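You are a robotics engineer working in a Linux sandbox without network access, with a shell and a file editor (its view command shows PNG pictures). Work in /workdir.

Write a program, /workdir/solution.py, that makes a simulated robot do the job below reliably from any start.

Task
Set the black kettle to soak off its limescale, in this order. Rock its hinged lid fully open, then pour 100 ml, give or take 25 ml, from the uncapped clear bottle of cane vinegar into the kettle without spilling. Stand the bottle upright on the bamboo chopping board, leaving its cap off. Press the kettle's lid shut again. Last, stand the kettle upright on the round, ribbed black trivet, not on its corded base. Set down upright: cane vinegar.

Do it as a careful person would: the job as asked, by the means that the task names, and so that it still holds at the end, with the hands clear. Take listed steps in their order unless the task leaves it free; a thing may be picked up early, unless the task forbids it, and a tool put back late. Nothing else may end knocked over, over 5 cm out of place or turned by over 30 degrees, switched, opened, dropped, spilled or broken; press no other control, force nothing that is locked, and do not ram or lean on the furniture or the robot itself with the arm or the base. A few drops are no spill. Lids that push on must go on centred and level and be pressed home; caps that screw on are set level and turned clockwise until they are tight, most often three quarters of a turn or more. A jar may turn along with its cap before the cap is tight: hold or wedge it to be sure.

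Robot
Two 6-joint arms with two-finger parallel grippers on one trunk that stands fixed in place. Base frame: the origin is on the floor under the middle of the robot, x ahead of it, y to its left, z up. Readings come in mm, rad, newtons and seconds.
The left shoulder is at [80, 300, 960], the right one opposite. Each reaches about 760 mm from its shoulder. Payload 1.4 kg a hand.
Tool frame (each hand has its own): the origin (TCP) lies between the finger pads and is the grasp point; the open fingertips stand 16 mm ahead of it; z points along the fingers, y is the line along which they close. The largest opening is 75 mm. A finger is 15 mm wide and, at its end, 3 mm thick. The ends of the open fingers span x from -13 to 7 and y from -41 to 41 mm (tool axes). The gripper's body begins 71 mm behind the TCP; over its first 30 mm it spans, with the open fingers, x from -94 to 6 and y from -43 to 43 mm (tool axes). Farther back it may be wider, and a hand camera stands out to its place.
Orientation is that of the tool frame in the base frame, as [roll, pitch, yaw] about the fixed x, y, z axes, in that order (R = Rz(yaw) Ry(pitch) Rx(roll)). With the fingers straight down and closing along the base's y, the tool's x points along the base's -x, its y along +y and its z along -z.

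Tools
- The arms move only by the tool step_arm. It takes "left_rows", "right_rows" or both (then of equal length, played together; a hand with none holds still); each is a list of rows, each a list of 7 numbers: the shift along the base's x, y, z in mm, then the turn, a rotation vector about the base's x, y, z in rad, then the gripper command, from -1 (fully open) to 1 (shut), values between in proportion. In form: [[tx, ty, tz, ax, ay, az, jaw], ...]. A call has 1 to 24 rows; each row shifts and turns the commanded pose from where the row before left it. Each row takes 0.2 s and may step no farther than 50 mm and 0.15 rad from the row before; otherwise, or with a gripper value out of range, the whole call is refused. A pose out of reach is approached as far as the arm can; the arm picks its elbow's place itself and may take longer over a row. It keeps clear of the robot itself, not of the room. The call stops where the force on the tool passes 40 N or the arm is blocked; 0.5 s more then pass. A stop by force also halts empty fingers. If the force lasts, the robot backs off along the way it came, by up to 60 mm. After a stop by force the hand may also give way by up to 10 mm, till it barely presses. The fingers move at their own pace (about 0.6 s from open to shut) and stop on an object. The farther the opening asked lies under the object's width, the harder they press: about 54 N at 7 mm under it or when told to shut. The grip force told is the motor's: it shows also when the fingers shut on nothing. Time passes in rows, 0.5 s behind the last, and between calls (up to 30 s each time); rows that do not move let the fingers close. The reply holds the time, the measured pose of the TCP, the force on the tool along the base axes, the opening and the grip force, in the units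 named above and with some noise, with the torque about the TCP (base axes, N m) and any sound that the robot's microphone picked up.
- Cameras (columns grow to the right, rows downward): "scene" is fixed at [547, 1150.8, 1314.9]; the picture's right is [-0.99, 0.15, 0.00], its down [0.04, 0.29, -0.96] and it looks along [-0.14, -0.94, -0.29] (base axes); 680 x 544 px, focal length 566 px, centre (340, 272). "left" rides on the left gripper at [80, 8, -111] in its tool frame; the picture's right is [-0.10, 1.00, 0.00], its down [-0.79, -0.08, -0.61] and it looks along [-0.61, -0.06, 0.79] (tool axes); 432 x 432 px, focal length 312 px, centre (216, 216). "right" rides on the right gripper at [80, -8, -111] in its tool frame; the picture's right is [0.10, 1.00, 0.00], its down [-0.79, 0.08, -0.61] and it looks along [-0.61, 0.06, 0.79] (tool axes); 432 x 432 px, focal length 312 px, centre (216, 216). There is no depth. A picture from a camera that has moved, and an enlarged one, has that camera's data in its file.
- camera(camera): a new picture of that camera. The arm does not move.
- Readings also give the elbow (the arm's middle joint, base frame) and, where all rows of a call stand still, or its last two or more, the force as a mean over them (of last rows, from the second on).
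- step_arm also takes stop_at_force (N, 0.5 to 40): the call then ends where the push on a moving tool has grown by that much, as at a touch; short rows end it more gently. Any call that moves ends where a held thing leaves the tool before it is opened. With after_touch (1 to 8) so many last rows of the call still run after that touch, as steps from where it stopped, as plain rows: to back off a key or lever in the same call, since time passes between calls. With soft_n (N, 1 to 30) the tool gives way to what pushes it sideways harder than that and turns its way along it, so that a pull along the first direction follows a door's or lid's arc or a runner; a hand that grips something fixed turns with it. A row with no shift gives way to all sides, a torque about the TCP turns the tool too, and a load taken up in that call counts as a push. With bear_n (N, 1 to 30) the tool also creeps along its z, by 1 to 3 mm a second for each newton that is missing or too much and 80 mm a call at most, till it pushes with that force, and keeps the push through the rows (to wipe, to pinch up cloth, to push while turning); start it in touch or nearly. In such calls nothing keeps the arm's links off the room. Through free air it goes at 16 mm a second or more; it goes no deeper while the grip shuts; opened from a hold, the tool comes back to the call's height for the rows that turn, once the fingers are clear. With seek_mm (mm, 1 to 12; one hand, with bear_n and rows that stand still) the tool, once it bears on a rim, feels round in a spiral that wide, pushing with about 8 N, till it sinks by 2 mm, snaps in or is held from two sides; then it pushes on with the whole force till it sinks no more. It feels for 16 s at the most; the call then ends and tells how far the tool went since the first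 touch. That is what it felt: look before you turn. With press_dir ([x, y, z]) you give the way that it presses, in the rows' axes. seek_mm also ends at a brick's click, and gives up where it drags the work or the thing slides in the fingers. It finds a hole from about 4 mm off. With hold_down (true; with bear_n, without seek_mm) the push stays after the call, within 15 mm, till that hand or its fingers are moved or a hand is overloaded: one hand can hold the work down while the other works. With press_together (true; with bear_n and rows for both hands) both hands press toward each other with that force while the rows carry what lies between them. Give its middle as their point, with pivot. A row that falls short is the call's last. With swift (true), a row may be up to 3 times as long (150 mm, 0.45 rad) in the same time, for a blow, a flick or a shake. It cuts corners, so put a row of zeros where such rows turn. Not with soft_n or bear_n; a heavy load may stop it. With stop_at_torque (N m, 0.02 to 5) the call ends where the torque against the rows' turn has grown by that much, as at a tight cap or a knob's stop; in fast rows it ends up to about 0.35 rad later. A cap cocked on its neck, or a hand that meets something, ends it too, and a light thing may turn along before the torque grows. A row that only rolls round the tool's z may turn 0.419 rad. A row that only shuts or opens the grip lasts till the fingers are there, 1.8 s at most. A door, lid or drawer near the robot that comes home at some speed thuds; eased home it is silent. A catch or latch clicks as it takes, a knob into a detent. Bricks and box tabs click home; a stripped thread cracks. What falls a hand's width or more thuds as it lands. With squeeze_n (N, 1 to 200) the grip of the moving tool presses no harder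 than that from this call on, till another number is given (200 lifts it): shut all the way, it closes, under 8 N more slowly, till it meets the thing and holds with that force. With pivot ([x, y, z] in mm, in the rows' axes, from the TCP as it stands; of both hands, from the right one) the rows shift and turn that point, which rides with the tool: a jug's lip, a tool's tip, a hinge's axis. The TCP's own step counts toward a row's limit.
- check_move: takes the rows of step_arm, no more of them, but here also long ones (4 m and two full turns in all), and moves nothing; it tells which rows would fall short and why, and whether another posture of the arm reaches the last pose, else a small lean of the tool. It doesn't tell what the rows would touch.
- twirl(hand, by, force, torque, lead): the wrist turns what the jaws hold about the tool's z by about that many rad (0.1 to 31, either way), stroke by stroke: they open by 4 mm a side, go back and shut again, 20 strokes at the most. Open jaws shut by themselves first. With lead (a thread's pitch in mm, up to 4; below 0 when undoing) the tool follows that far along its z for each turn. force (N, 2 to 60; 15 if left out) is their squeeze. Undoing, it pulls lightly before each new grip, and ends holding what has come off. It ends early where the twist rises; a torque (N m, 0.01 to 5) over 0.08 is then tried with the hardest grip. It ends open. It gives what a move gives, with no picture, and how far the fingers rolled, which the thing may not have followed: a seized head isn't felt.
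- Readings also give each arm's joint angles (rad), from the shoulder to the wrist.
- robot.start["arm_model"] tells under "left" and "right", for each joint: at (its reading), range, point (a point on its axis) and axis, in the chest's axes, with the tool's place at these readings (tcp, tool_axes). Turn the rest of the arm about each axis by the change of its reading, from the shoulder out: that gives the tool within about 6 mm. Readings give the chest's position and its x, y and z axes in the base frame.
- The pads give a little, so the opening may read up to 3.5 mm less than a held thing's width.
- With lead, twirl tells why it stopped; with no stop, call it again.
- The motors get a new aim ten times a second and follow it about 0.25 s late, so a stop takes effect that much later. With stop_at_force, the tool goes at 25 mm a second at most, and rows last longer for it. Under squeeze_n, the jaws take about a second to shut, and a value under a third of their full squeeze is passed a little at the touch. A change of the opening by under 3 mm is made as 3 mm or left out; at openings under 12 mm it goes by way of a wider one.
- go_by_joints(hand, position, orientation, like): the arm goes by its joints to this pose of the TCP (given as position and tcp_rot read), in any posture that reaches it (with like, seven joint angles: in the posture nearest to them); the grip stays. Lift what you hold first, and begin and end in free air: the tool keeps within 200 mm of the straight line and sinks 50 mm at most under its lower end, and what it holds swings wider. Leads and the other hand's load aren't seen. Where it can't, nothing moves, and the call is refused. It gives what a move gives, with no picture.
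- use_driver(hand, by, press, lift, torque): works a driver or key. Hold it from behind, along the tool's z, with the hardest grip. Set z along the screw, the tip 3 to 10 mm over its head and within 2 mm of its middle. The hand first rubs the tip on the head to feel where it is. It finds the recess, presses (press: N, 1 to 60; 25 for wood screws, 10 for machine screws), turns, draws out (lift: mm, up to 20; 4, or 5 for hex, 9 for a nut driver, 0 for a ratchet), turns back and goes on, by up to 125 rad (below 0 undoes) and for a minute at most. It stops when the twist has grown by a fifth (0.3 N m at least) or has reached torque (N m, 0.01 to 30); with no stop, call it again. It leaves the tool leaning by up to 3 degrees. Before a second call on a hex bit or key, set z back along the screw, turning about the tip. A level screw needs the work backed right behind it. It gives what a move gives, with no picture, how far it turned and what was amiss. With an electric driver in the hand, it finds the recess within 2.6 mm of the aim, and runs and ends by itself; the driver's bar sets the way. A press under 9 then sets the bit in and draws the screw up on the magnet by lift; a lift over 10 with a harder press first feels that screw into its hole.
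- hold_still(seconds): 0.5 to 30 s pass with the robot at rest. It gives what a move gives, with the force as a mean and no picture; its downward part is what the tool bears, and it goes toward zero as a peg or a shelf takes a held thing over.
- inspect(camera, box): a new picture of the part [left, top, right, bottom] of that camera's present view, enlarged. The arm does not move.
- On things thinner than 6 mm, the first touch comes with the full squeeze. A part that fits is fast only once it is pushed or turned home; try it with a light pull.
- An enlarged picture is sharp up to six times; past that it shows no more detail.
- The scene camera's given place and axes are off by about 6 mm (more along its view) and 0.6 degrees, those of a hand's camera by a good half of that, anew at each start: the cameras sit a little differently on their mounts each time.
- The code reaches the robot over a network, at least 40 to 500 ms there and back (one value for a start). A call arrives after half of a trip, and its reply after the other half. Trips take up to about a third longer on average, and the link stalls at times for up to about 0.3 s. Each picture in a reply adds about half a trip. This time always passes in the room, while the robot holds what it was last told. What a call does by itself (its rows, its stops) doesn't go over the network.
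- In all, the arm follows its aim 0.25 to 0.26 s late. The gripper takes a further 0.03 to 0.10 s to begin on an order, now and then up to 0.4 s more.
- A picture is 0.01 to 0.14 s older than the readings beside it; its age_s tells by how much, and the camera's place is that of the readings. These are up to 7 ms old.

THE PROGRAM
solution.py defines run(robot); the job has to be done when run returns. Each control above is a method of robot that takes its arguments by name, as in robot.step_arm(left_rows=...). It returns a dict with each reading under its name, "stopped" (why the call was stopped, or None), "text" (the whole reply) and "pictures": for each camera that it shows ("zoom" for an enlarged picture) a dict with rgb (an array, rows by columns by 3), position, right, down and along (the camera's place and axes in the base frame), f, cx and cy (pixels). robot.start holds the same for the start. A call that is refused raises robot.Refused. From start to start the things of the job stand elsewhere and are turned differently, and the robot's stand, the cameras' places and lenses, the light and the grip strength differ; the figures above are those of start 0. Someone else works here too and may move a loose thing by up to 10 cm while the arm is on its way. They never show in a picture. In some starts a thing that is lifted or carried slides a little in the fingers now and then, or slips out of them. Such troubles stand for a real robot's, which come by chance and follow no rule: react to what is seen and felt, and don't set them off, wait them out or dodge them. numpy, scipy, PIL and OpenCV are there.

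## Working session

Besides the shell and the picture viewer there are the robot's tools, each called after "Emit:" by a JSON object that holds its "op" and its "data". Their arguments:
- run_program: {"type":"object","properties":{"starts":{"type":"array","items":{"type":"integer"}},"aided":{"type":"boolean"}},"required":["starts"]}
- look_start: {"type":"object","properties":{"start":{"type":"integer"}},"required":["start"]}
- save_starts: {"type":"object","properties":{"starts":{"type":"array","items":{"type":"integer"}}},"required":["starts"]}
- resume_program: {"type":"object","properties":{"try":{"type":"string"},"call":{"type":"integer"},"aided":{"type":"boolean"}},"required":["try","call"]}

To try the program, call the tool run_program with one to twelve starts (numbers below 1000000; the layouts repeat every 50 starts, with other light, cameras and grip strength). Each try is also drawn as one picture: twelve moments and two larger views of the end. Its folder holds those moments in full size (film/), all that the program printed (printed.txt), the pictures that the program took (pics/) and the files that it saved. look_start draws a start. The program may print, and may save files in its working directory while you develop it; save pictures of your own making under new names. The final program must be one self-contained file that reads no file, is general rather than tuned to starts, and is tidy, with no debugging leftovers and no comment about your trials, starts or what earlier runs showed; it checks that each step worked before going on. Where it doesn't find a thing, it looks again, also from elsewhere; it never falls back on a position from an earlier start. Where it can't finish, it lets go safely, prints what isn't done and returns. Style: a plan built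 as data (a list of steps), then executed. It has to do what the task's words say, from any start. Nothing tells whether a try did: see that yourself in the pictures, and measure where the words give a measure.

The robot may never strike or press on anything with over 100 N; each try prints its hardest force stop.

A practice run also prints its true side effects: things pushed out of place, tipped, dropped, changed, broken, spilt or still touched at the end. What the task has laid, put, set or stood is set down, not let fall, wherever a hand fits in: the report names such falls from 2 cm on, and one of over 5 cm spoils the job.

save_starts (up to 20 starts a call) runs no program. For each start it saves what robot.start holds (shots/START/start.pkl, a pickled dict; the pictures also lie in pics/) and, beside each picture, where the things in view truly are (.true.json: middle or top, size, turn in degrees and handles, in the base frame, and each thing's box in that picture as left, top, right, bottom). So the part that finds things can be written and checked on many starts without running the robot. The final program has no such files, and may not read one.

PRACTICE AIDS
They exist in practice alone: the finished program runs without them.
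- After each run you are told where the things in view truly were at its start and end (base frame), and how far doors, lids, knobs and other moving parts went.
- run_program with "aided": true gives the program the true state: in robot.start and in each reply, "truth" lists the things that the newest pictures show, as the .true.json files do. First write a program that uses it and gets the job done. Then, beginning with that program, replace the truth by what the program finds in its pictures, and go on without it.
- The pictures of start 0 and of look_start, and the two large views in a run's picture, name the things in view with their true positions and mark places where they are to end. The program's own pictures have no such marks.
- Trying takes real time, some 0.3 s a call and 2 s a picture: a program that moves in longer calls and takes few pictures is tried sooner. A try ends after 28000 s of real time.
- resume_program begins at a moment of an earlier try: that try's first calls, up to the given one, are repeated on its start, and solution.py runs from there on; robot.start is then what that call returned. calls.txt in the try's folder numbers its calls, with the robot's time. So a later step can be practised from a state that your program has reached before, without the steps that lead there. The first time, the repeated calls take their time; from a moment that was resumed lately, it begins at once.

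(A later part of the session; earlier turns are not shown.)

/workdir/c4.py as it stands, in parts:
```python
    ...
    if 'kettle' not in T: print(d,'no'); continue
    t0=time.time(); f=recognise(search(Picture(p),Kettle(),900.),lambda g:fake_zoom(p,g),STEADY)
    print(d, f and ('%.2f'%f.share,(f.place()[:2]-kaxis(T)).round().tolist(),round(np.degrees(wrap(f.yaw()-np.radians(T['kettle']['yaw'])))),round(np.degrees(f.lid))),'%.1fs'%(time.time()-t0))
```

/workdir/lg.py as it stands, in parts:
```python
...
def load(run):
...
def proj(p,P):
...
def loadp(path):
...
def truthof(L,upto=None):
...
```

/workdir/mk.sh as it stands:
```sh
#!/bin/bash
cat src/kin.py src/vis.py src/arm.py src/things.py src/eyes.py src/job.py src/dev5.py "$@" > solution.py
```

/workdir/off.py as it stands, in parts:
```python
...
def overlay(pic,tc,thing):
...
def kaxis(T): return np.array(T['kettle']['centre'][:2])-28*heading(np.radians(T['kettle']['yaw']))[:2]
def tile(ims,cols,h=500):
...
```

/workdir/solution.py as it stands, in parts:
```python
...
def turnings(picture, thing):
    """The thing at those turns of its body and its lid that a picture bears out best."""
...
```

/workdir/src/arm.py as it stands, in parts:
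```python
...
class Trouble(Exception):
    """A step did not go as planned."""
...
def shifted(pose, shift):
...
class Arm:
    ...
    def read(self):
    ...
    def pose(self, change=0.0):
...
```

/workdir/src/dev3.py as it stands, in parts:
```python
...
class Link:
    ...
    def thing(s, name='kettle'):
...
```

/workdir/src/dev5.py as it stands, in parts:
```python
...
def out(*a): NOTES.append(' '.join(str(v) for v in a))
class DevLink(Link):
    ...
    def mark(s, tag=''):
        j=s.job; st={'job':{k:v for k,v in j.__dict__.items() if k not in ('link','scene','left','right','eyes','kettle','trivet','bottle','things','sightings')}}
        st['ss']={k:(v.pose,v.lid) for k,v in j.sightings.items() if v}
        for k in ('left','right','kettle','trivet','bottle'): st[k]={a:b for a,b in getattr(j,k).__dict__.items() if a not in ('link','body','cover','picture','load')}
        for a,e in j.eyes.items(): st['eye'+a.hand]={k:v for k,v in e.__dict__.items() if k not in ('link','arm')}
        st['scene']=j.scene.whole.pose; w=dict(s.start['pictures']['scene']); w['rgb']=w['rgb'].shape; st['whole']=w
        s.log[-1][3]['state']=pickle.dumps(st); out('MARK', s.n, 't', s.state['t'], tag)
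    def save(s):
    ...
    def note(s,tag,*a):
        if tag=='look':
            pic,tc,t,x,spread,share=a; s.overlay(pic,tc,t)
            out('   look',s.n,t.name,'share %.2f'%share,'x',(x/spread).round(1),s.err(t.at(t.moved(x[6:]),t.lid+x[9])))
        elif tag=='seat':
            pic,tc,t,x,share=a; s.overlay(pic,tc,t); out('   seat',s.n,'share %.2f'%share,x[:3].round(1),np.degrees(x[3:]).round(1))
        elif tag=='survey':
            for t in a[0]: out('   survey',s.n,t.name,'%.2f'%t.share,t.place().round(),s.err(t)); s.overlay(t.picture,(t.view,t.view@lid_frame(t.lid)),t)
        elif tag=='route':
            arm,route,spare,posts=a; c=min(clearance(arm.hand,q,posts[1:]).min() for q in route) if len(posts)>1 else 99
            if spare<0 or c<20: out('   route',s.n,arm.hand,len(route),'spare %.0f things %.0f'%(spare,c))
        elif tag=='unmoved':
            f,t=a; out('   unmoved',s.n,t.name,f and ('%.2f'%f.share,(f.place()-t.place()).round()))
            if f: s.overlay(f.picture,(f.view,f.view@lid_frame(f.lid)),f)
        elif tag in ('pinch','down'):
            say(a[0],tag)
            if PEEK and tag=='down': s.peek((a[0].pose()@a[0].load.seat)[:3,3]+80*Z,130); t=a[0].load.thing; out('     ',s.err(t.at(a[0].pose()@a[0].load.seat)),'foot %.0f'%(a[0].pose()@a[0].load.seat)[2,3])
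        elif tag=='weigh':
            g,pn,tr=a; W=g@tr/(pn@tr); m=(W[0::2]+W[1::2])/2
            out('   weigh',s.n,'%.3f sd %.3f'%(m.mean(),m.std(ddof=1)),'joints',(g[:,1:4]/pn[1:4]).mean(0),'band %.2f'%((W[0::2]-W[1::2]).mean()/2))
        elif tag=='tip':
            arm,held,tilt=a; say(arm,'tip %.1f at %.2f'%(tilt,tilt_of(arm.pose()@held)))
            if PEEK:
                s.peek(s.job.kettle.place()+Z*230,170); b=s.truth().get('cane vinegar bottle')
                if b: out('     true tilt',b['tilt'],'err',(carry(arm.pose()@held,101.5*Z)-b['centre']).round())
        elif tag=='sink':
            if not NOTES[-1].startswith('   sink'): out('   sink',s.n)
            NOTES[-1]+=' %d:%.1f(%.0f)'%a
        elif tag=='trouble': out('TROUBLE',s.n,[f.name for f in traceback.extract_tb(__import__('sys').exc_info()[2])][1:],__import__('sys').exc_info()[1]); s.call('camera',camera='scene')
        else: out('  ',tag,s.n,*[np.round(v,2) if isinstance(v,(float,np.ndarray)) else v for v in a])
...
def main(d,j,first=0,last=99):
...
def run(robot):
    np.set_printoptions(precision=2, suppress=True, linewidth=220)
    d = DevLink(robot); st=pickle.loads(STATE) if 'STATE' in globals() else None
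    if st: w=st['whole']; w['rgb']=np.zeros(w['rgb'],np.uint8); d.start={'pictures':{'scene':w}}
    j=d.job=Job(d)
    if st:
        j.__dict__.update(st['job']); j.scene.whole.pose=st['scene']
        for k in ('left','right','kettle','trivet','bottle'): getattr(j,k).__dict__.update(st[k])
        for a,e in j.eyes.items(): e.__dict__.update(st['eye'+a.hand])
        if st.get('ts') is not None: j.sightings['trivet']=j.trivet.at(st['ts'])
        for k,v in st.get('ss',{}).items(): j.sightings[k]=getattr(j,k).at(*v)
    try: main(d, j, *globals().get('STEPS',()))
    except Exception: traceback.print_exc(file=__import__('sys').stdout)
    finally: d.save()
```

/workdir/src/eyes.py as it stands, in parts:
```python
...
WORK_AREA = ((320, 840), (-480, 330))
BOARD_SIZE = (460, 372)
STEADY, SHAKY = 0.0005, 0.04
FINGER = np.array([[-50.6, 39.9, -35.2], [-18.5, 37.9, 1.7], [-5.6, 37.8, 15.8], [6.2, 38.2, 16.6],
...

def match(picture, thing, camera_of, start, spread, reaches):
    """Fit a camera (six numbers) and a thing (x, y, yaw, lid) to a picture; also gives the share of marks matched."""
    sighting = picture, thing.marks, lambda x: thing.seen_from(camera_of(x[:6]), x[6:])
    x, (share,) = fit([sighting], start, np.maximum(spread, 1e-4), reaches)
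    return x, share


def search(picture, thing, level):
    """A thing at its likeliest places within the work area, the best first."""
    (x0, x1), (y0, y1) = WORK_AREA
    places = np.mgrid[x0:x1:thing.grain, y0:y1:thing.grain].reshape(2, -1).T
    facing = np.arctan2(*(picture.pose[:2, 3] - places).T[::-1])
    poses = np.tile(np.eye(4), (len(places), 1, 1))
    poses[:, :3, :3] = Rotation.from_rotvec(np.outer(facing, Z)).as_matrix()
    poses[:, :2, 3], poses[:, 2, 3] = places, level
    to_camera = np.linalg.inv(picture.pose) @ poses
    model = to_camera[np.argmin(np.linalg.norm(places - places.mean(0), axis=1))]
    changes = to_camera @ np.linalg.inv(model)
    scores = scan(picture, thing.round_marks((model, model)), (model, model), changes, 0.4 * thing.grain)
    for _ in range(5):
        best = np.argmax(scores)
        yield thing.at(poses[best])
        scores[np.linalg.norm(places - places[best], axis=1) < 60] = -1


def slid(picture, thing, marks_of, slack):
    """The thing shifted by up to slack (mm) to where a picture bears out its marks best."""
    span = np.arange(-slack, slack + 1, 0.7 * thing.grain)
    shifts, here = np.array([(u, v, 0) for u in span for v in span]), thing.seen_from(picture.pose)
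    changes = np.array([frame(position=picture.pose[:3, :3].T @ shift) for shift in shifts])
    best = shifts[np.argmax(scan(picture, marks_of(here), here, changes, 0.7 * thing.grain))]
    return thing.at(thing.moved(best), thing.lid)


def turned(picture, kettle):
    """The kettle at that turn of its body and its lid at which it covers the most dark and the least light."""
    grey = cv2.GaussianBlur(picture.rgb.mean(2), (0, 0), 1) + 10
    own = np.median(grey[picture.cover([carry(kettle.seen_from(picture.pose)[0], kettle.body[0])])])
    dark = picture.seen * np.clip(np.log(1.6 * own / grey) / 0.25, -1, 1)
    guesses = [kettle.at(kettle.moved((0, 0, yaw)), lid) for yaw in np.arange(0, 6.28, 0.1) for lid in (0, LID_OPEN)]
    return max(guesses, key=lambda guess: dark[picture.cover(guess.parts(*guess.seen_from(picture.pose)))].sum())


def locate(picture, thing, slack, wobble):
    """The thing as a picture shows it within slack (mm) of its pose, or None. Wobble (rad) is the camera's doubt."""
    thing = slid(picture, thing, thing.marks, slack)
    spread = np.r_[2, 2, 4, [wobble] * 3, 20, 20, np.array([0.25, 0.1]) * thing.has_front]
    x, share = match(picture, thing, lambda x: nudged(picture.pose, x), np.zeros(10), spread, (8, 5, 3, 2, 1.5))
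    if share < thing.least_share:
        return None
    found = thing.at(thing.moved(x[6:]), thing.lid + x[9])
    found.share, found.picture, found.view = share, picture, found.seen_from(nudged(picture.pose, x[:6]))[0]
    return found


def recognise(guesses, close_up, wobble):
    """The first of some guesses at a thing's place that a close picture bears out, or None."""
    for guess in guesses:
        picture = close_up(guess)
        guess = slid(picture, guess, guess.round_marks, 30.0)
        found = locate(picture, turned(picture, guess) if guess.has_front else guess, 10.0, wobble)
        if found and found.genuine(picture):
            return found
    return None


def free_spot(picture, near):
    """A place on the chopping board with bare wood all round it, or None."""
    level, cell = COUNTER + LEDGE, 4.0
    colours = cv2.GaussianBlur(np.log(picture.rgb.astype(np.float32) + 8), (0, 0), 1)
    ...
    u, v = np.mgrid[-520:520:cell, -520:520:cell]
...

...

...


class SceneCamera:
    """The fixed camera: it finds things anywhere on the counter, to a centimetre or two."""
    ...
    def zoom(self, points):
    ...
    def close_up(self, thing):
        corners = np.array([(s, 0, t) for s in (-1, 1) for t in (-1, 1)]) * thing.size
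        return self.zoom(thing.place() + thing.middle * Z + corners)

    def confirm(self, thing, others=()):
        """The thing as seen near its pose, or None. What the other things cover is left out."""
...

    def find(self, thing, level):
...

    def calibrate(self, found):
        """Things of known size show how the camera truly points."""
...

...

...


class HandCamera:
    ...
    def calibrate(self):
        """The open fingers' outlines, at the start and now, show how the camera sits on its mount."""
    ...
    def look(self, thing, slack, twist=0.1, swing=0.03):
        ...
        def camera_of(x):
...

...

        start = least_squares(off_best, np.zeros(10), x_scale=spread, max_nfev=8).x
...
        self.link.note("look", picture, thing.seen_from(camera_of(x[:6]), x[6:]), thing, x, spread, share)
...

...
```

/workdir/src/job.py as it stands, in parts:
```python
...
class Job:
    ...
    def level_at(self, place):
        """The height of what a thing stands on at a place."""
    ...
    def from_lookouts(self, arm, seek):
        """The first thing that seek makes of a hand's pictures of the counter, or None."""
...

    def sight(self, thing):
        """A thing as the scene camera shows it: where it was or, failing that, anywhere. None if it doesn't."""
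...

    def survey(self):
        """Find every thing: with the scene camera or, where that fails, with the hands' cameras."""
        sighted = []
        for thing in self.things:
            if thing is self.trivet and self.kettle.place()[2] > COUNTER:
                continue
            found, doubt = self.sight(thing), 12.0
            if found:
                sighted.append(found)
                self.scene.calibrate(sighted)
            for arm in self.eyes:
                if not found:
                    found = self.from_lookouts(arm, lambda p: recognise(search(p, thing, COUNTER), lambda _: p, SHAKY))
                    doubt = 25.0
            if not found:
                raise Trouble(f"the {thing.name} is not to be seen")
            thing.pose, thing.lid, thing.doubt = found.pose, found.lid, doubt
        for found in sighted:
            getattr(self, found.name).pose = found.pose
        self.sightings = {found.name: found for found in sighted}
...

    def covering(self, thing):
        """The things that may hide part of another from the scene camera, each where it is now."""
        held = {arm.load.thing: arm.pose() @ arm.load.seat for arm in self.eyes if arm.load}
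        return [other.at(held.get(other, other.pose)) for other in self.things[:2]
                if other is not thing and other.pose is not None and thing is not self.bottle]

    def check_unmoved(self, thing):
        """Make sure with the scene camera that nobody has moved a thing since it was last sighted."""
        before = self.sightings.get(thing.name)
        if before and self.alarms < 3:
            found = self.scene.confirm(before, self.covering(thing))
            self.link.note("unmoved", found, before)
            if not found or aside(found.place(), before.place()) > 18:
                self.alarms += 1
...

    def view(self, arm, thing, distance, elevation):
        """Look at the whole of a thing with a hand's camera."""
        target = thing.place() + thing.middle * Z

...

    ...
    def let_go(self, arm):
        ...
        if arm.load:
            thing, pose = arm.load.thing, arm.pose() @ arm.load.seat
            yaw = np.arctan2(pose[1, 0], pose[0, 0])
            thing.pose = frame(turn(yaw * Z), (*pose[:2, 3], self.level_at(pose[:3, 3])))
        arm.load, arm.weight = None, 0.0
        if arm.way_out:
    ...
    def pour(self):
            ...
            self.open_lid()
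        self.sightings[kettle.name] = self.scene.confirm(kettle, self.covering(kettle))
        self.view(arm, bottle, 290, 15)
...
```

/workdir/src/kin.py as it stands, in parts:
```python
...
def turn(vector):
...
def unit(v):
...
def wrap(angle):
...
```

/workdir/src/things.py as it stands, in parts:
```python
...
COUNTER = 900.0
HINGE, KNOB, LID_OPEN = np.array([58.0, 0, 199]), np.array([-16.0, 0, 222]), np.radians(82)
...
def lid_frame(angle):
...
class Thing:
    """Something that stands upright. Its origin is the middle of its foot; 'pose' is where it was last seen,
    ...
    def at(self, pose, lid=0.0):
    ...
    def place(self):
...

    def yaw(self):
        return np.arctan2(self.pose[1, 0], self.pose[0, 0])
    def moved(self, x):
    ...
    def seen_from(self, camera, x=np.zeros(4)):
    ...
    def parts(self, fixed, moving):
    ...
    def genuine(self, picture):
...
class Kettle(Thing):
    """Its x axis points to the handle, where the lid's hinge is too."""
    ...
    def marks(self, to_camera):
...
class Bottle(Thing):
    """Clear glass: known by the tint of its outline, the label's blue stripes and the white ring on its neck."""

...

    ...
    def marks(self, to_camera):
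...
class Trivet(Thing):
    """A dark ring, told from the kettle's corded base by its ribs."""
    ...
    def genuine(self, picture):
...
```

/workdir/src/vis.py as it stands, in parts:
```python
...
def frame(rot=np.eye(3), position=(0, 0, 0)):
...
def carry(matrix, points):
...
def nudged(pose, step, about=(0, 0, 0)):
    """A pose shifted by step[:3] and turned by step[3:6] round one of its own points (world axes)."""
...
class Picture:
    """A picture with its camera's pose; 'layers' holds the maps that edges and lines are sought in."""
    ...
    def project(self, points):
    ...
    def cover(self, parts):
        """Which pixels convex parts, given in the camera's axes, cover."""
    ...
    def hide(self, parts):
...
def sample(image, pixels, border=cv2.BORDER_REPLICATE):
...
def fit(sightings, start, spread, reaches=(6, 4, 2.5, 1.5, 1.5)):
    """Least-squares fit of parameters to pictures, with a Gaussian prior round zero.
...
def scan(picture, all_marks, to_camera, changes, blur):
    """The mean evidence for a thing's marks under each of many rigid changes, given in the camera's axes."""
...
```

View /workdir/v/a.png

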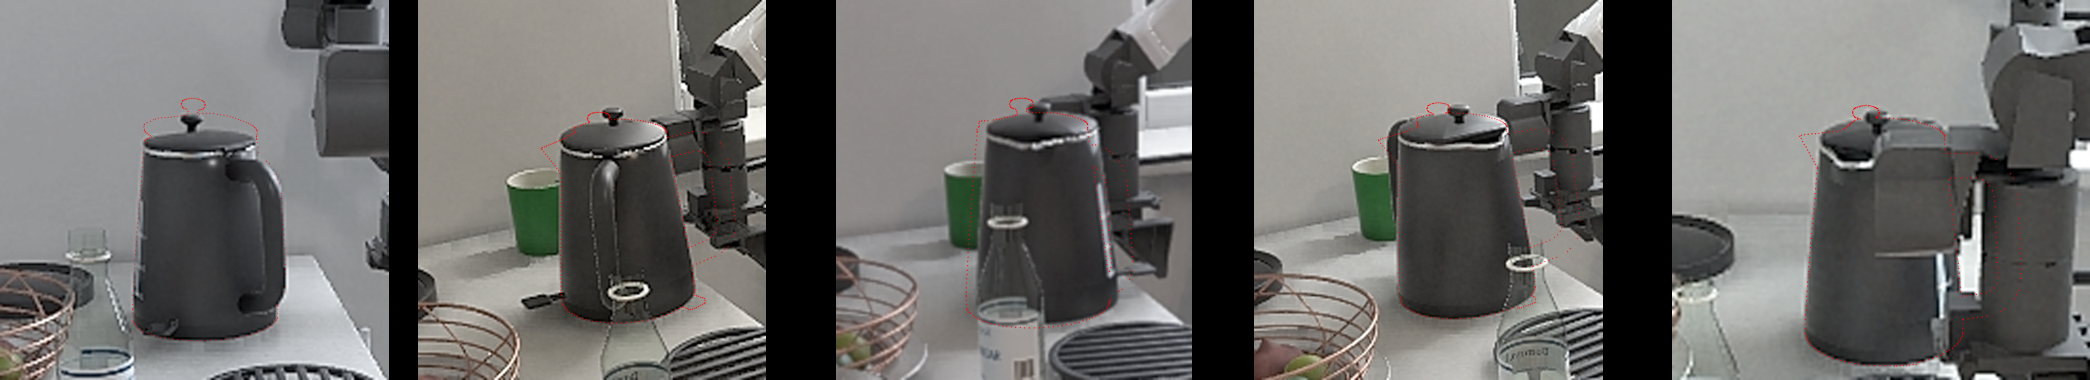

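```bash
cd /workdir; python3 - <<'E'
p='src/eyes.py'; s=open(p).read()
a=s.index("def turned("); b=s.index("def locate(")
s=s[:a]+'''def turned(picture, kettle):
    """The kettle at that turn of its body and its lid at which its shape is dark within and light all round."""
    view = kettle.seen_from(picture.pose)[0]
    grey = cv2.GaussianBlur(picture.rgb.mean(2), (0, 0), 1) + 10
    own = np.median(grey[picture.cover([carry(view, kettle.body[0])])])
    dark = np.clip(0.5 + 2 * np.log(1.6 * own / grey), 0, 1)
    rim = np.ones([2 * int(10 * picture.f / view[2, 3]) + 1] * 2, np.uint8)

    def support(guess):
        within = picture.cover(guess.parts(*guess.seen_from(picture.pose)))
        around = cv2.dilate(within.astype(np.uint8), rim) > within
        return (picture.seen * (3 * dark - 2))[within].sum() - (picture.seen * dark)[around].sum()

    return max((kettle.at(kettle.moved((0, 0, yaw)), lid) for yaw in np.arange(0, 6.28, 0.1) for lid in (0, LID_OPEN)),
               key=support)


'''+s[b:]
s=s.replace("np.array([0.25, 0.1]) * thing.has_front]","np.array([0.25, 0.02]) * thing.has_front]")
open(p,'w').write(s)
E
python3 c4.py | tr '\n' ';'; cat > c6.py <<'E'
exec(open('off.py').read())
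S=[]
for d in sorted(glob.glob('runs/0*/log.pkl')):
    run=d.split('/')[1]
    try: L=loadp(run)
    except Exception as e: continue
    for i,(n,kw,r,c) in enumerate(L):
        if n=='inspect' and kw['camera']=='scene':
            T={x['name']+('_top' if 'top' in x else ''):x for x in r.get('truth') or []}
            if 'kettle' not in T or 'kettle lid' not in T: continue
            p=r['pictures']['zoom']; c=np.r_[kaxis(T),T['kettle']['centre'][2]+37]; u=proj(p,c); h,w=p['rgb'].shape[:2]
            if abs(u[0]/w-.5)<.1 and abs(u[1]/h-.5)<.1 and 0.8<380*p['f']/np.linalg.norm(c-p['position'])/w<1.2: S.append((run,i,p,T))
pickle.dump(S,open('kett.pkl','wb'))
E
python3 c6.py; cat > c7.py <<'E'
exec(open('off.py').read())
for run,i,p,T in pickle.load(open('kett.pkl','rb')):
    k=Kettle(); k.pose=frame(position=(*kaxis(T),900 if T['kettle']['centre'][2]<1007 else 918)); pic=Picture(p)
    f=recognise([k],lambda g:pic,STEADY)
    print(run,i, f and ('%.2f'%f.share,(f.place()[:2]-kaxis(T)).round().tolist(),round(np.degrees(wrap(f.yaw()-np.radians(T['kettle']['yaw'])))),round(np.degrees(f.lid)-T['kettle lid']['now'])),end='; ')
E
echo; python3 c7.py
```

```text
shots/0 None 1.0s;shots/1 ('0.57', [-14.0, -2.0], 28, 0) 0.3s;shots/2 None 1.1s;shots/3 ('0.75', [-13.0, -23.0], 0, 1) 0.2s;shots/4 ('0.59', [6.0, -7.0], 78, 0) 0.2s;shots/5 ('0.72', [8.0, -16.0], 0, 1) 0.2s;shots/6 ('0.66', [-10.0, -21.0], 0, 0) 0.3s;shots/7 ('0.72', [-8.0, -12.0], 0, -2) 0.3s;shots/8 ('0.62', [1.0, -5.0], 3, 0) 0.4s;shots/9 ('0.59', [-5.0, -18.0], -1, 1) 0.2s;shots/10 ('0.59', [-3.0, -6.0], 4, -2) 0.6s;shots/11 ('0.67', [4.0, -5.0], 0, -1) 0.2s;shots/12 ('0.80', [5.0, -20.0], 1, 1) 0.3s;shots/13 ('0.74', [-4.0, 10.0], 1, -1) 0.2s;shots/14 ('0.74', [-5.0, -19.0], 1, 0) 0.2s;shots/15 ('0.71', [3.0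, -8.0], 33, -1) 0.2s;shots/16 None 0.9s;shots/17 ('0.73', [12.0, -21.0], -1, 0) 0.2s;shots/18 ('0.74', [-28.0, -19.0], -147, -1) 0.2s;shots/19 ('0.81', [-17.0, -1.0], 0, 0) 0.2s;
005_start1 6 ('0.67', [-7.0, 13.0], 0, 0); 005_start10 6 ('0.63', [-1.0, 1.0], 4, -3); 005_start2 6 ('0.73', [-8.0, -4.0], 0, 0); 005_start3 6 None; 005_start8 6 ('0.77', [-1.0, 2.0], 2, 0); 005_start9 6 ('0.69', [-8.0, -12.0], -1, 1); 021_start12 9 ('0.82', [7.0, -14.0], 1, 0); 021_start13 9 ('0.77', [-4.0, 13.0], 1, -1); 021_start14 9 ('0.79', [-5.0, -10.0], 1, 0); 021_start16 9 ('0.80', [10.0, -0.0], -1, 0); 021_start19 9 ('0.84', [-17.0, 4.0], 0, -1); 021_start4 9 ('0.74', [6.0, -6.0], 1, 0); 021_start7 9 ('0.69', [-7.0, -8.0], -1, -2); 021_start8 9 ('0.78', [-1.0, 2.0], 2, 0); 027_start13 257 ('0.71', [-0.0, 24.0], -1, 2); 
```

```bash
cd /workdir; python3 - <<'E'
p='src/eyes.py'; s=open(p).read()
a=s.index("def turned("); b=s.index("def locate(")
s=s[:a]+'''def turnings(picture, kettle):
    """The kettle at those turns of its body and its lid at which it covers the most dark and the least light."""
    grey = cv2.GaussianBlur(picture.rgb.mean(2), (0, 0), 1) + 10
    own = np.median(grey[picture.cover([carry(kettle.seen_from(picture.pose)[0], kettle.body[0])])])
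    dark = picture.seen * np.clip(4 * np.log(1.6 * own / grey), -1, 1)
    peaks = []
    for lid in (0, LID_OPEN):
        guesses = [kettle.at(kettle.moved((0, 0, yaw)), lid) for yaw in np.radians(range(0, 360, 5))]
        scores = [dark[picture.cover(guess.parts(*guess.seen_from(picture.pose)))].sum() for guess in guesses]
        peaks += [(scores[k], guess) for k, guess in enumerate(guesses) if scores[k] >= np.roll(scores, 3 - k)[:7].max()]
    return [guess for _, guess in sorted(peaks, key=lambda peak: -peak[0])[:6]]


'''+s[b:]
a=s.index("        found = locate(picture, turned(picture"); b=s.index("def free_spot(")
s=s[:a]+'''        rivals = turnings(picture, guess) if guess.has_front else [guess]
        found = [locate(picture, rival, 12.0, wobble) for rival in rivals]
        found = [rival for rival in found if rival and rival.genuine(picture)]
        if found:
            return max(found, key=lambda rival: (rival.share - 0.4) * len(rival.marks((rival.view,) * 2)[0].points))
    return None


'''+s[b:]
s=s.replace("len(rival.marks((rival.view,) * 2)[0].points))","len(rival.marks(rival.seen_from(picture.pose))[0].points))")
s=s.replace("""            return max(found, key=lambda rival: (rival.share - 0.4) * len(rival.marks(rival.seen_from(picture.pose))[0].points))""","""            return max(found, key=lambda r: (r.share - 0.4) * len(r.marks(r.seen_from(picture.pose))[0].points))""")
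open(p,'w').write(s)
E
sed -i "s/T={x\['name'\].*or \[\]}/T=truthof(L,i+1)/" c6.py; python3 c6.py; sed -i 's/f=recognise(\[k\],lambda g:pic,STEADY)/k=slid(pic,k,k.round_marks,60); f=recognise([k],lambda g:pic,STEADY)/' c7.py
python3 c4.py | tr '\n' ';'; echo; python3 c7.py
```

```text
shots/0 None 1.7s;shots/1 ('0.70', [-14.0, -3.0], 4, 0) 0.4s;shots/2 None 1.7s;shots/3 ('0.76', [-13.0, -23.0], 0, 1) 0.4s;shots/4 ('0.64', [6.0, -8.0], 1, 0) 0.4s;shots/5 ('0.72', [8.0, -16.0], 0, 1) 0.4s;shots/6 ('0.63', [-10.0, -22.0], 0, 0) 0.4s;shots/7 ('0.56', [-13.0, -21.0], 8, -1) 0.4s;shots/8 ('0.63', [1.0, -7.0], 3, 0) 0.4s;shots/9 ('0.59', [-5.0, -19.0], -1, 1) 0.4s;shots/10 ('0.57', [-3.0, -7.0], 3, -1) 0.8s;shots/11 ('0.67', [4.0, -5.0], 0, -1) 0.4s;shots/12 ('0.80', [5.0, -20.0], 1, 1) 0.4s;shots/13 ('0.74', [-4.0, 10.0], 1, -1) 0.4s;shots/14 ('0.73', [-5.0, -19.0], 1, 0) 0.4s;shots/15 ('0.75', [3.0, -7.0], 0, 0) 0.4s;shots/16 ('0.49', [10.0, -7.0], -13, 0) 0.4s;shots/17 ('0.74', [12.0, -21.0], -1, 0) 0.4s;shots/18 ('0.78', [-28.0, -16.0], 5, -1) 0.4s;shots/19 ('0.81', [-17.0, -1.0], 0, 0) 0.4s;
005_start1 6 ('0.68', [-12.0, 3.0], 3, -1); 005_start10 6 ('0.63', [-1.0, 1.0], 4, -3); 005_start2 6 ('0.73', [-8.0, -4.0], 0, 0); 005_start3 6 ('0.76', [-13.0, -13.0], 1, 0); 005_start8 6 ('0.77', [-1.0, 2.0], 2, 0); 005_start9 6 ('0.69', [-8.0, -12.0], -1, 1); 021_start12 9 ('0.78', [7.0, -14.0], 3, 0); 021_start13 9 ('0.77', [-4.0, 12.0], 1, -1); 021_start14 9 ('0.79', [-5.0, -10.0], 1, 0); 021_start16 9 ('0.80', [10.0, -0.0], -1, 0); 021_start19 9 ('0.84', [-17.0, 4.0], 0, -1); 021_start4 9 ('0.74', [6.0, -6.0], 1, 0); 021_start7 9 ('0.55', [-6.0, -7.0], 5, -3); 021_start8 9 ('0.78', [-1.0, 2.0], 2, 0); 027_start13 257 ('0.71', [-0.0, 23.0], -1, 2); 
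```

```bash
cd /workdir; cat > c5.py <<'E'
exec(open('off.py').read())
ims=[]
for run in ('027_start0','027_start4','027_start5'):
    L=loadp(run); wide=Picture(L[8][2]['pictures']['zoom']); pic=Picture(L[9][2]['pictures']['zoom']); T=truthof(L,10)
    Kettle.least_share=0
    g=next(search(wide,Kettle(),900.)); g=slid(pic,g,g.round_marks,30.); print(run,g.place()[:2]-kaxis(T))
    ims.append(overlay(pic,g.seen_from(pic.pose),g))
    for r in turnings(pic,g):
        f=locate(pic,r,12.,STEADY); print('  ',round(np.degrees(wrap(r.yaw()-np.radians(T['kettle']['yaw'])))),r.lid>1,'%.2f'%f.share,(f.place()[:2]-kaxis(T)).round(),round(np.degrees(wrap(f.yaw()-np.radians(T['kettle']['yaw'])))))
    f=recognise([g],lambda _:pic,STEADY); ims.append(overlay(pic,(f.view,f.view@lid_frame(f.lid)),f))
save('a.png',tile(ims[:2],2,600))
E
python3 c5.py
```

```text
027_start0 [-14.44  80.15]
   -5 False 0.47 [-13.  50.] -3
   165 False 0.34 [-13.  90.] 166
   130 False 0.18 [-18.  87.] 175
   -60 False 0.22 [-17.  86.] -61
   -125 True 0.15 [-17.  51.] -134
   55 True 0.18 [-17.  43.] 53
027_start4 [6.23 7.53]
   2 False 0.73 [ 6. -6.] 1
   82 False 0.58 [ 6. -3.] 78
   -83 False 0.37 [6. 3.] -82
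   42 False 0.48 [ 6. -3.] 45
   -43 False 0.40 [ 6. -1.] -44
   2 True 0.45 [ 6. -6.] 1
027_start5 [ 10.87 -21.36]
   1 False 0.87 [  8. -10.] 1
   -159 False 0.65 [  8. -15.] -161
   156 False 0.62 [  8. -16.] 157
   66 False 0.52 [  8. -14.] 63
   121 False 0.51 [  8. -16.] 124
   86 True 0.31 [  9. -17.] 100
```

View /workdir/v/a.png

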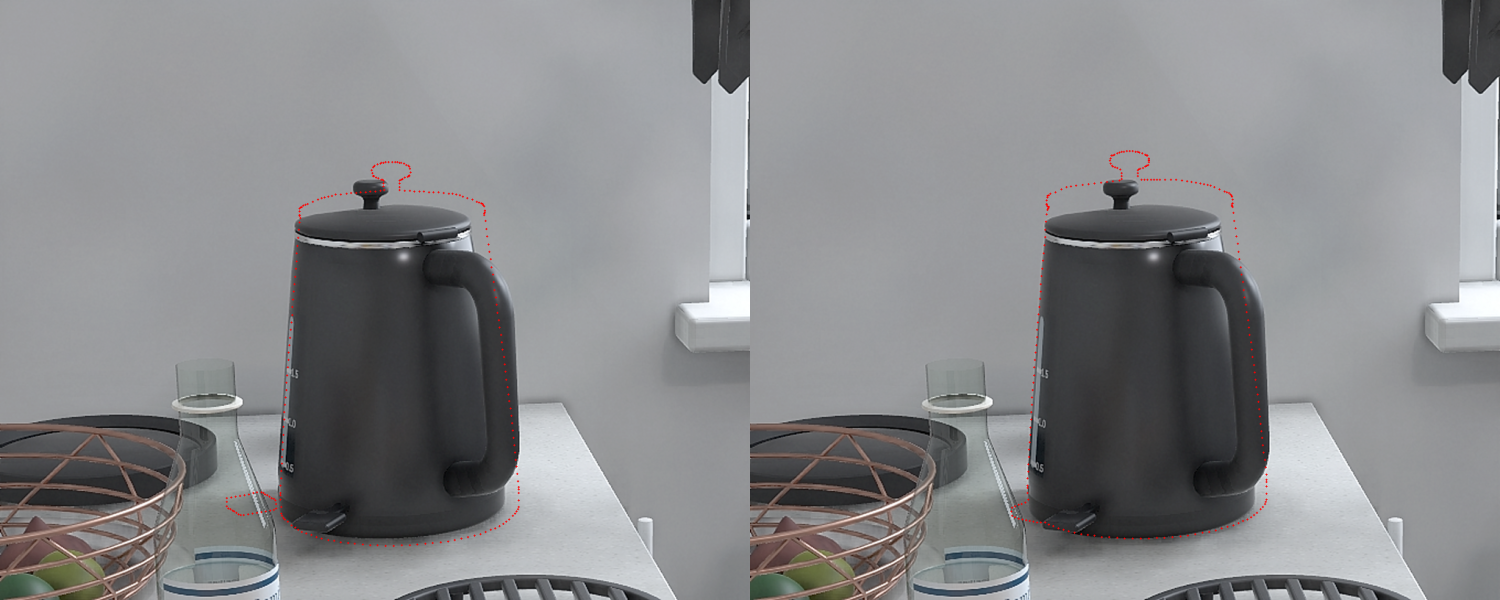

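```bash
cd /workdir; python3 - <<'E'
p='src/eyes.py'; s=open(p).read()
a=s.index("def match("); b=s.index("def search(")
s=s[:a]+s[b:]
a=s.index("def slid("); b=s.index("def turnings(")
s=s[:a]+'''def slid(picture, thing, marks_of, slack, depth):
    """The thing where a picture bears out its marks best: within slack (mm) sideways and depth along the view."""
    span, sight = np.arange(-slack, slack + 1, 0.7 * thing.grain), unit(thing.centre() - picture.pose[:3, 3])
    shifts = np.array([(u, v, 0) + w * sight for u in span for v in span for w in np.arange(-depth, depth + 1, 20)])
    changes, here = np.tile(np.eye(4), (len(shifts), 1, 1)), thing.seen_from(picture.pose)
    changes[:, :3, 3] = shifts @ picture.pose[:3, :3]
    best = shifts[np.argmax(scan(picture, marks_of(here), here, changes, 0.7 * thing.grain))]
    return thing.at(shifted(thing.pose, best), thing.lid)


'''+s[b:]
a=s.index("def locate("); b=s.index("def free_spot(")
s=s[:a]+'''def locate(picture, thing, slack, depth, wobble):
    """A sighting of the thing near its pose, or None. Wobble (rad) is the doubt about how the camera points."""
    thing = slid(picture, thing, thing.marks, slack, depth)

    def posed(x):
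        return thing.at(nudged(thing.pose, x, thing.middle * Z), thing.lid + x[6])

    spread = np.r_[30, 30, 0.5 + 0.3 * depth, wobble, wobble, np.array([0.25, 0.02]) * thing.has_front + 1e-4]
    x, (share,) = fit([(picture, thing.marks, lambda x: posed(x).seen_from(picture.pose))], np.zeros(7), spread,
                      (8, 5, 3, 2, 1.5))
    found = posed(x)
    found.share, found.picture, found.view = share, picture, found.seen_from(picture.pose)[0]
    return found if share >= thing.least_share else None


def recognise(guesses, close_up, wobble):
    """A sighting from the first of some guesses at a thing's place that a close picture bears out, or None."""
    for guess in guesses:
        picture = close_up(guess)
        guess = slid(picture, guess, guess.round_marks, 30.0, 60.0)
        rivals = turnings(picture, guess) if guess.has_front else [guess]
        found = [locate(picture, rival, 15.0, 60.0, wobble) for rival in rivals]
        found = [rival for rival in found if rival and rival.genuine(picture)]
        if found:
            return max(found, key=lambda r: (r.share - 0.4) * len(r.marks(r.seen_from(picture.pose))[0].points))
    return None


'''+s[b:]
s=s.replace("STEADY, SHAKY = 0.0005, 0.04","STEADY, SHAKY = 0.003, 0.04")
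s=s.replace("def search(picture, thing, level):","def search(picture, thing):").replace("places, level\n","places, COUNTER\n")
a=s.index("    def confirm("); b=s.index("    def calibrate(self, found)")
s=s[:a]+'''    def find(self, thing):
        """A sighting of a thing where it was or, failing that, anywhere; None if there is none."""
        found = thing.pose is not None and recognise([thing], self.close_up, STEADY)
        area = [(x, y, z) for x in WORK_AREA[0] for y in WORK_AREA[1] for z in (COUNTER, COUNTER + 260)]
        return found or recognise(search(self.zoom(area), thing), self.close_up, STEADY)

    def confirm(self, thing, others, depth):
        """A sighting of a thing near its pose, or None. What the other things cover is left out."""
        picture = self.close_up(thing)
        picture.hide([part for other in others for part in other.parts(*other.seen_from(picture.pose))])
        return locate(picture, thing, 30.0, depth, STEADY)

    def shift_since(self, sighting, others):
        """How far a thing has moved since a sighting (mm)."""
        before = sighting.at(self.whole.pose @ sighting.view, sighting.lid)
        found = self.confirm(before, others, 0.0)
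        self.link.note("unmoved", found, before)
        return np.linalg.norm(found.place() - before.place()) if found else np.inf

'''+s[b:]
s=s.replace("thing.place() + thing.middle * Z + corners","thing.centre() + corners")
s=s.replace("x, share = match(picture, thing, camera_of, start, spread, (7, 6, 4, 3, 2, 1.5, 1.2))",
"""x, (share,) = fit([(picture, thing.marks, lambda x: thing.seen_from(camera_of(x[:6]), x[6:]))], start, spread,
                          (7, 6, 4, 3, 2, 1.5, 1.2))""")
open(p,'w').write(s)

p='src/things.py'; s=open(p).read()
s=s.replace('''    def yaw(self):''','''    def centre(self):
        return carry(self.pose, self.middle * Z)

    def stand(self, level):
        self.pose = frame(turn(self.yaw() * Z), (*self.pose[:2, 3], level))

    def yaw(self):''')
open(p,'w').write(s)

p='src/job.py'; s=open(p).read()
a=s.index("    def sight(self, thing):"); b=s.index("    def covering(")
s=s[:a]+'''    def survey(self):
        """Find every thing: with the scene camera or, where that fails, with the hands' cameras."""
        self.sightings = {}
        for thing in self.things:
            if thing is self.trivet and self.kettle.place()[2] > COUNTER:
                continue
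            found = self.sightings[thing] = self.scene.find(thing)
            for arm in self.eyes:
                found = found or self.from_lookouts(arm, lambda p: recognise(search(p, thing), lambda _: p, SHAKY))
            if not found:
                raise Trouble(f"the {thing.name} is not to be seen")
            found.stand(COUNTER if thing is self.trivet else self.level_at(found.place()))
            self.scene.calibrate([sighting for sighting in self.sightings.values() if sighting])
            thing.pose, thing.lid, thing.doubt = found.pose, found.lid, 12.0 if self.sightings[thing] else 25.0
        for thing, sighting in self.sightings.items():
            thing.pose = (sighting or thing).pose
        self.link.note("survey", [t for t in self.sightings.values() if t])

'''+s[b:]
a=s.index("    def covering("); b=s.index("    def view(self")
s=s[:a]+'''    def covering(self, thing):
        """The things that may hide part of another from the scene camera, each where it is now."""
        held = {arm.load.thing: arm.pose() @ arm.load.seat for arm in self.eyes if arm.load}
        return [other.at(held.get(other, other.pose)) for other in (self.kettle, self.bottle) if other is not thing]

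    def check_unmoved(self, thing):
        """Make sure with the scene camera that nobody has moved a thing since it was last sighted."""
        sighting = self.alarms < 3 and self.sightings.get(thing)
        if sighting and self.scene.shift_since(sighting, self.covering(thing)) > 18:
            self.alarms += 1
            raise Trouble(f"the {thing.name} is not where it was last seen")

'''+s[b:]
s=s.replace("self.sightings[kettle.name] = self.scene.confirm(kettle, self.covering(kettle))","self.sightings[kettle] = self.scene.confirm(kettle, self.covering(kettle), 40.0)")
s=s.replace('''            thing, pose = arm.load.thing, arm.pose() @ arm.load.seat
            yaw = np.arctan2(pose[1, 0], pose[0, 0])
            thing.pose = frame(turn(yaw * Z), (*pose[:2, 3], self.level_at(pose[:3, 3])))
''','''            thing = arm.load.thing
            thing.pose = arm.pose() @ arm.load.seat
            thing.stand(self.level_at(thing.place()))
''')
s=s.replace("target = thing.place() + thing.middle * Z","target = thing.centre()")
open(p,'w').write(s)

p='src/dev5.py'; s=open(p).read()
s=s.replace("st['ss']={k:(v.pose,v.lid) for k,v in j.sightings.items() if v}","st['ss']={k.name:(v.pose,v.lid,v.view) for k,v in j.sightings.items() if v}")
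a=s.index("        if st.get('ts')"); b=s.index("    try: main(")
s=s[:a]+"        for k,v in st['ss'].items(): t=j.sightings[getattr(j,k)]=getattr(j,k).at(*v[:2]); t.view=v[2]\n"+s[b:]
s=s.replace("pic,tc,t,x,spread,share=a; s.overlay(pic,tc,t)","pic,tc,t,x,spread,share=a; s.overlay(pic,tc,t); s.log[-1][3]['fit']=(t.name,tc,pic.seen>.5)")
s=s.replace("(t.name,tc,pic.seen>.5)","(t.name,tc,np.packbits(pic.seen>.5))")
open(p,'w').write(s)
E
cat > c8.py <<'E'
exec(open('off.py').read())
import time
# survey on logged zooms: the close-up is the logged zoom that is best centred on the guess
for d in sorted(glob.glob('runs/02[157]*/log.pkl')+glob.glob('runs/005*/log.pkl')):
    run=d.split('/')[1]; L=loadp(run); T=truthof(L,14)
    Zs=[r['pictures']['zoom'] for n,kw,r,c in L[:14] if n=='inspect' and kw['camera']=='scene']
    class Lk: start=L[0][2]
    sc=SceneCamera(Lk); F=[]; t0=time.time()
    for t,key in ((Kettle(),'kettle'),(Bottle(),'cane vinegar bottle'),(Trivet(),'trivet')):
        if key not in T: continue
        c=np.array(T[key]['centre'],float)
        if key=='kettle': c[:2]=kaxis(T); c[2]+=37
        p=min(Zs,key=lambda p:np.linalg.norm(proj(p,c)/p['rgb'].shape[1::-1]-.5)+abs(np.log(2*t.size*p['f']/np.linalg.norm(c-p['position'])/p['rgb'].shape[1])))
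        wide=min(Zs,key=lambda p:p['f'])
        if not run.startswith('02'): wide=L[0][2]['pictures']['scene']
        f=recognise(search(Picture(wide,sc.whole.pose),t),lambda g:Picture(p,sc.whole.pose),STEADY)
        if f: f.stand(900.); f.c=c; F.append(f); sc.calibrate(F)
    print(run,[(f.name[0],round(float(f.share),2),*(f.place()-f.c)[:2].round().astype(int).tolist()) for f in F],round(np.degrees(wrap(F[0].yaw()-np.radians(T['kettle']['yaw'])))),F[0].lid>.5,'%.1fs'%(time.time()-t0))
E
python3 c8.py; sed -i 's/search(Picture(p),Kettle(),900.)/search(Picture(p),Kettle())/' c4.py; python3 c4.py | tr '\n' ';'
```

```text
005_start1 [('k', 0.68, -10, 0), ('b', 0.79, -7, -1), ('t', 0.66, -5, 0)] 0 False 1.6s
005_start10 [('k', 0.69, -2, -9), ('b', 0.64, 1, -4), ('t', 0.77, 4, -5)] 4 False 2.0s
005_start2 [('k', 0.73, -8, -6), ('b', 0.79, -8, -6), ('t', 0.74, -7, -6)] 0 False 1.4s
005_start3 [('k', 0.77, -12, -5), ('b', 0.84, -7, -5), ('t', 0.77, -7, -2)] 1 False 1.4s
005_start8 [('k', 0.8, 0, 6), ('b', 0.81, 2, 7)] 2 False 2.3s
005_start9 [('k', 0.76, -14, -4), ('b', 0.74, -13, -6), ('t', 0.9, -15, -4)] -1 False 1.5s
021_start12 [('k', 0.83, 7, -11), ('b', 0.86, 4, -11), ('t', 0.72, 6, -10)] 1 False 1.4s
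021_start13 [('k', 0.77, -2, 10), ('b', 0.77, 1, 7), ('t', 0.89, 1, 9)] 1 False 1.4s
021_start14 [('k', 0.79, -5, -4), ('b', 0.89, -4, 0), ('t', 0.8, -3, 2)] 1 False 1.4s
021_start16 [('k', 0.86, 7, 6), ('b', 0.85, 5, 1), ('t', 0.95, 6, 4)] 0 False 1.3s
021_start19 [('k', 0.86, -18, 5), ('b', 0.81, -12, 0), ('t', 0.95, -13, 5)] 0 False 1.3s
021_start4 [('k', 0.75, 6, -3), ('b', 0.85, 2, -3), ('t', 0.97, 1, -4)] 1 False 1.3s
021_start7 [('k', 0.54, -9, -11), ('b', 0.82, -5, -10), ('t', 0.67, -6, -11)] 8 False 1.3s
021_start8 [('k', 0.81, -1, 7), ('b', 0.84, 2, 7), ('t', 0.92, 1, 8)] 2 False 1.4s
025_start1 [('k', 0.68, -13, -8), ('b', 0.83, -8, -3), ('t', 0.66, -5, -2)] 2 False 1.4s
025_start14 [('k', 0.81, -5, -4), ('b', 0.89, -4, 0), ('t', 0.8, -3, 1)] 1 False 1.5s
027_start0 [('k', 0.88, -13, 3), ('b', 0.82, -15, 9), ('t', 0.94, -15, 9)] 0 False 1.4s
027_start13 [('k', 0.77, -2, 10), ('b', 0.76, 1, 7), ('t', 0.88, 1, 9)] 1 False 1.4s
027_start4 [('k', 0.74, 6, -3), ('b', 0.86, 2, -3), ('t', 0.95, 1, -4)] 1 False 1.4s
027_start5 [('k', 0.82, 8, -6), ('b', 0.85, 7, -8), ('t', 0.75, 7, -8)] 19 False 1.4s
shots/0 ('0.77', [-13.0, 2.0], -1, -1) 0.6s;shots/1 ('0.73', [-16.0, -6.0], 3, 0) 0.6s;shots/2 None 2.6s;shots/3 ('0.77', [-14.0, -21.0], 0, 1) 0.6s;shots/4 ('0.64', [6.0, -8.0], 1, 0) 0.6s;shots/5 ('0.72', [8.0, -14.0], 0, 1) 0.6s;shots/6 ('0.71', [-8.0, -14.0], 0, 0) 0.7s;shots/7 ('0.54', [-16.0, -26.0], 121, -2) 0.7s;shots/8 ('0.67', [0.0, -5.0], 2, 0) 1.1s;shots/9 ('0.62', [-4.0, -20.0], -1, 1) 0.6s;shots/10 ('0.59', [-4.0, -9.0], 2, 0) 1.1s;shots/11 ('0.71', [5.0, -9.0], 0, 0) 0.6s;shots/12 ('0.71', [6.0, -18.0], 12, 0) 0.6s;shots/13 ('0.74', [-5.0, 8.0], 0, -1) 0.6s;shots/14 ('0.76', [-5.0, -16.0], 2, 0) 0.6s;shots/15 ('0.75', [2.0, -13.0], 0, 0) 0.6s;shots/16 ('0.51',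 [10.0, -7.0], 50, 0) 0.6s;shots/17 ('0.73', [12.0, -20.0], -1, 0) 0.6s;shots/18 ('0.81', [-28.0, -22.0], 4, 0) 0.6s;shots/19 ('0.81', [-17.0, -3.0], -1, 0) 0.6s;
numpy/_core/fromnumeric.py:3860: RuntimeWarning: Mean of empty slice.
  return _methods._mean(a, axis=axis, dtype=dtype,
numpy/_core/_methods.py:144: RuntimeWarning: invalid value encountered in scalar divide
  ret = ret.dtype.type(ret / rcount)
```

```bash
cd /workdir; python3 - <<'E'
p='src/eyes.py'; s=open(p).read()
s=s.replace('''        """A sighting of a thing where it was or, failing that, anywhere; None if there is none."""
        found = thing.pose is not None and recognise([thing], self.close_up, STEADY)
        area = [(x, y, z) for x in WORK_AREA[0] for y in WORK_AREA[1] for z in (COUNTER, COUNTER + 260)]
        return found or recognise(search(self.zoom(area), thing), self.close_up, STEADY)
''','''        """The best sighting of a thing, where it was or anywhere else; None if there is none."""
        found = [] if thing.pose is None else [recognise([thing], self.close_up, STEADY)]
        if not any(sighting and sighting.share > 0.62 for sighting in found):
            area = [(x, y, z) for x in WORK_AREA[0] for y in WORK_AREA[1] for z in (COUNTER, COUNTER + 260)]
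            found.append(recognise(search(self.zoom(area), thing), self.close_up, STEADY))
        return max(found, key=lambda sighting: sighting.share if sighting else 0)
''')
s=s.replace("return found if share >= thing.least_share else None","return found if share >= Thing.least_share else None")
s=s.replace('''        x, (share,) = fit([(picture, thing.marks, lambda x: thing.seen_from(camera_of(x[:6]), x[6:]))], start, spread,
                          (7, 6, 4, 3, 2, 1.5, 1.2))''','''        sighting = picture, thing.marks, lambda x: thing.seen_from(camera_of(x[:6]), x[6:])
        yaws = (0, 2 * twist, -2 * twist) if thing.has_front and twist > 0.1 else (0,)
        fits = [fit([sighting], start + yaw * np.eye(10)[8], spread, (7, 6, 4, 3, 2, 1.5, 1.2)) for yaw in yaws]
        x, (share,) = max(fits, key=lambda outcome: outcome[1])''')
s=s.replace('''    grey = cv2.GaussianBlur(picture.rgb.mean(2), (0, 0), 1) + 10
    own = np.median(grey[picture.cover([carry(kettle.seen_from(picture.pose)[0], kettle.body[0])])])
''','''    grey = cv2.GaussianBlur(picture.rgb.mean(2).astype(np.float32), (0, 0), 1) + 10
    own = np.median(sample(grey, picture.project(carry(kettle.pose, np.mgrid[-40:41:8, -40:41:8, 20:181:16].reshape(3, -1).T))))
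''')
s=s.replace('''    own = np.median(sample(grey, picture.project(carry(kettle.pose, np.mgrid[-40:41:8, -40:41:8, 20:181:16].reshape(3, -1).T))))
''','''    own = np.median(sample(grey, picture.project(kettle.place() + np.mgrid[-40:41:8, -40:41:8, 20:181:16].T)))
''')
open(p,'w').write(s)
p='src/things.py'; s=open(p).read()
s=s.replace('''name, radius, middle, size, grain = "bottle", 25.0, 100.0, 135.0, 3.0''','''name, radius, middle, size, grain, least_share = "bottle", 25.0, 100.0, 135.0, 3.0, 0.36''')
open(p,'w').write(s)
E
python3 c8.py | tail -5; ./mk.sh
```

```text
025_start14 [('k', 0.81, -5, -4), ('b', 0.89, -4, 0), ('t', 0.8, -3, 1)] 1 False 1.6s
027_start0 [('k', 0.88, -13, 3), ('b', 0.82, -15, 9), ('t', 0.94, -15, 9)] 0 False 1.6s
027_start13 [('k', 0.77, -2, 10), ('b', 0.76, 1, 7), ('t', 0.88, 1, 9)] 1 False 1.6s
027_start4 [('k', 0.74, 6, -3), ('b', 0.86, 2, -3), ('t', 0.95, 1, -4)] 1 False 1.6s
027_start5 [('k', 0.82, 8, -6), ('b', 0.85, 7, -8), ('t', 0.75, 7, -8)] 19 False 1.7s
```

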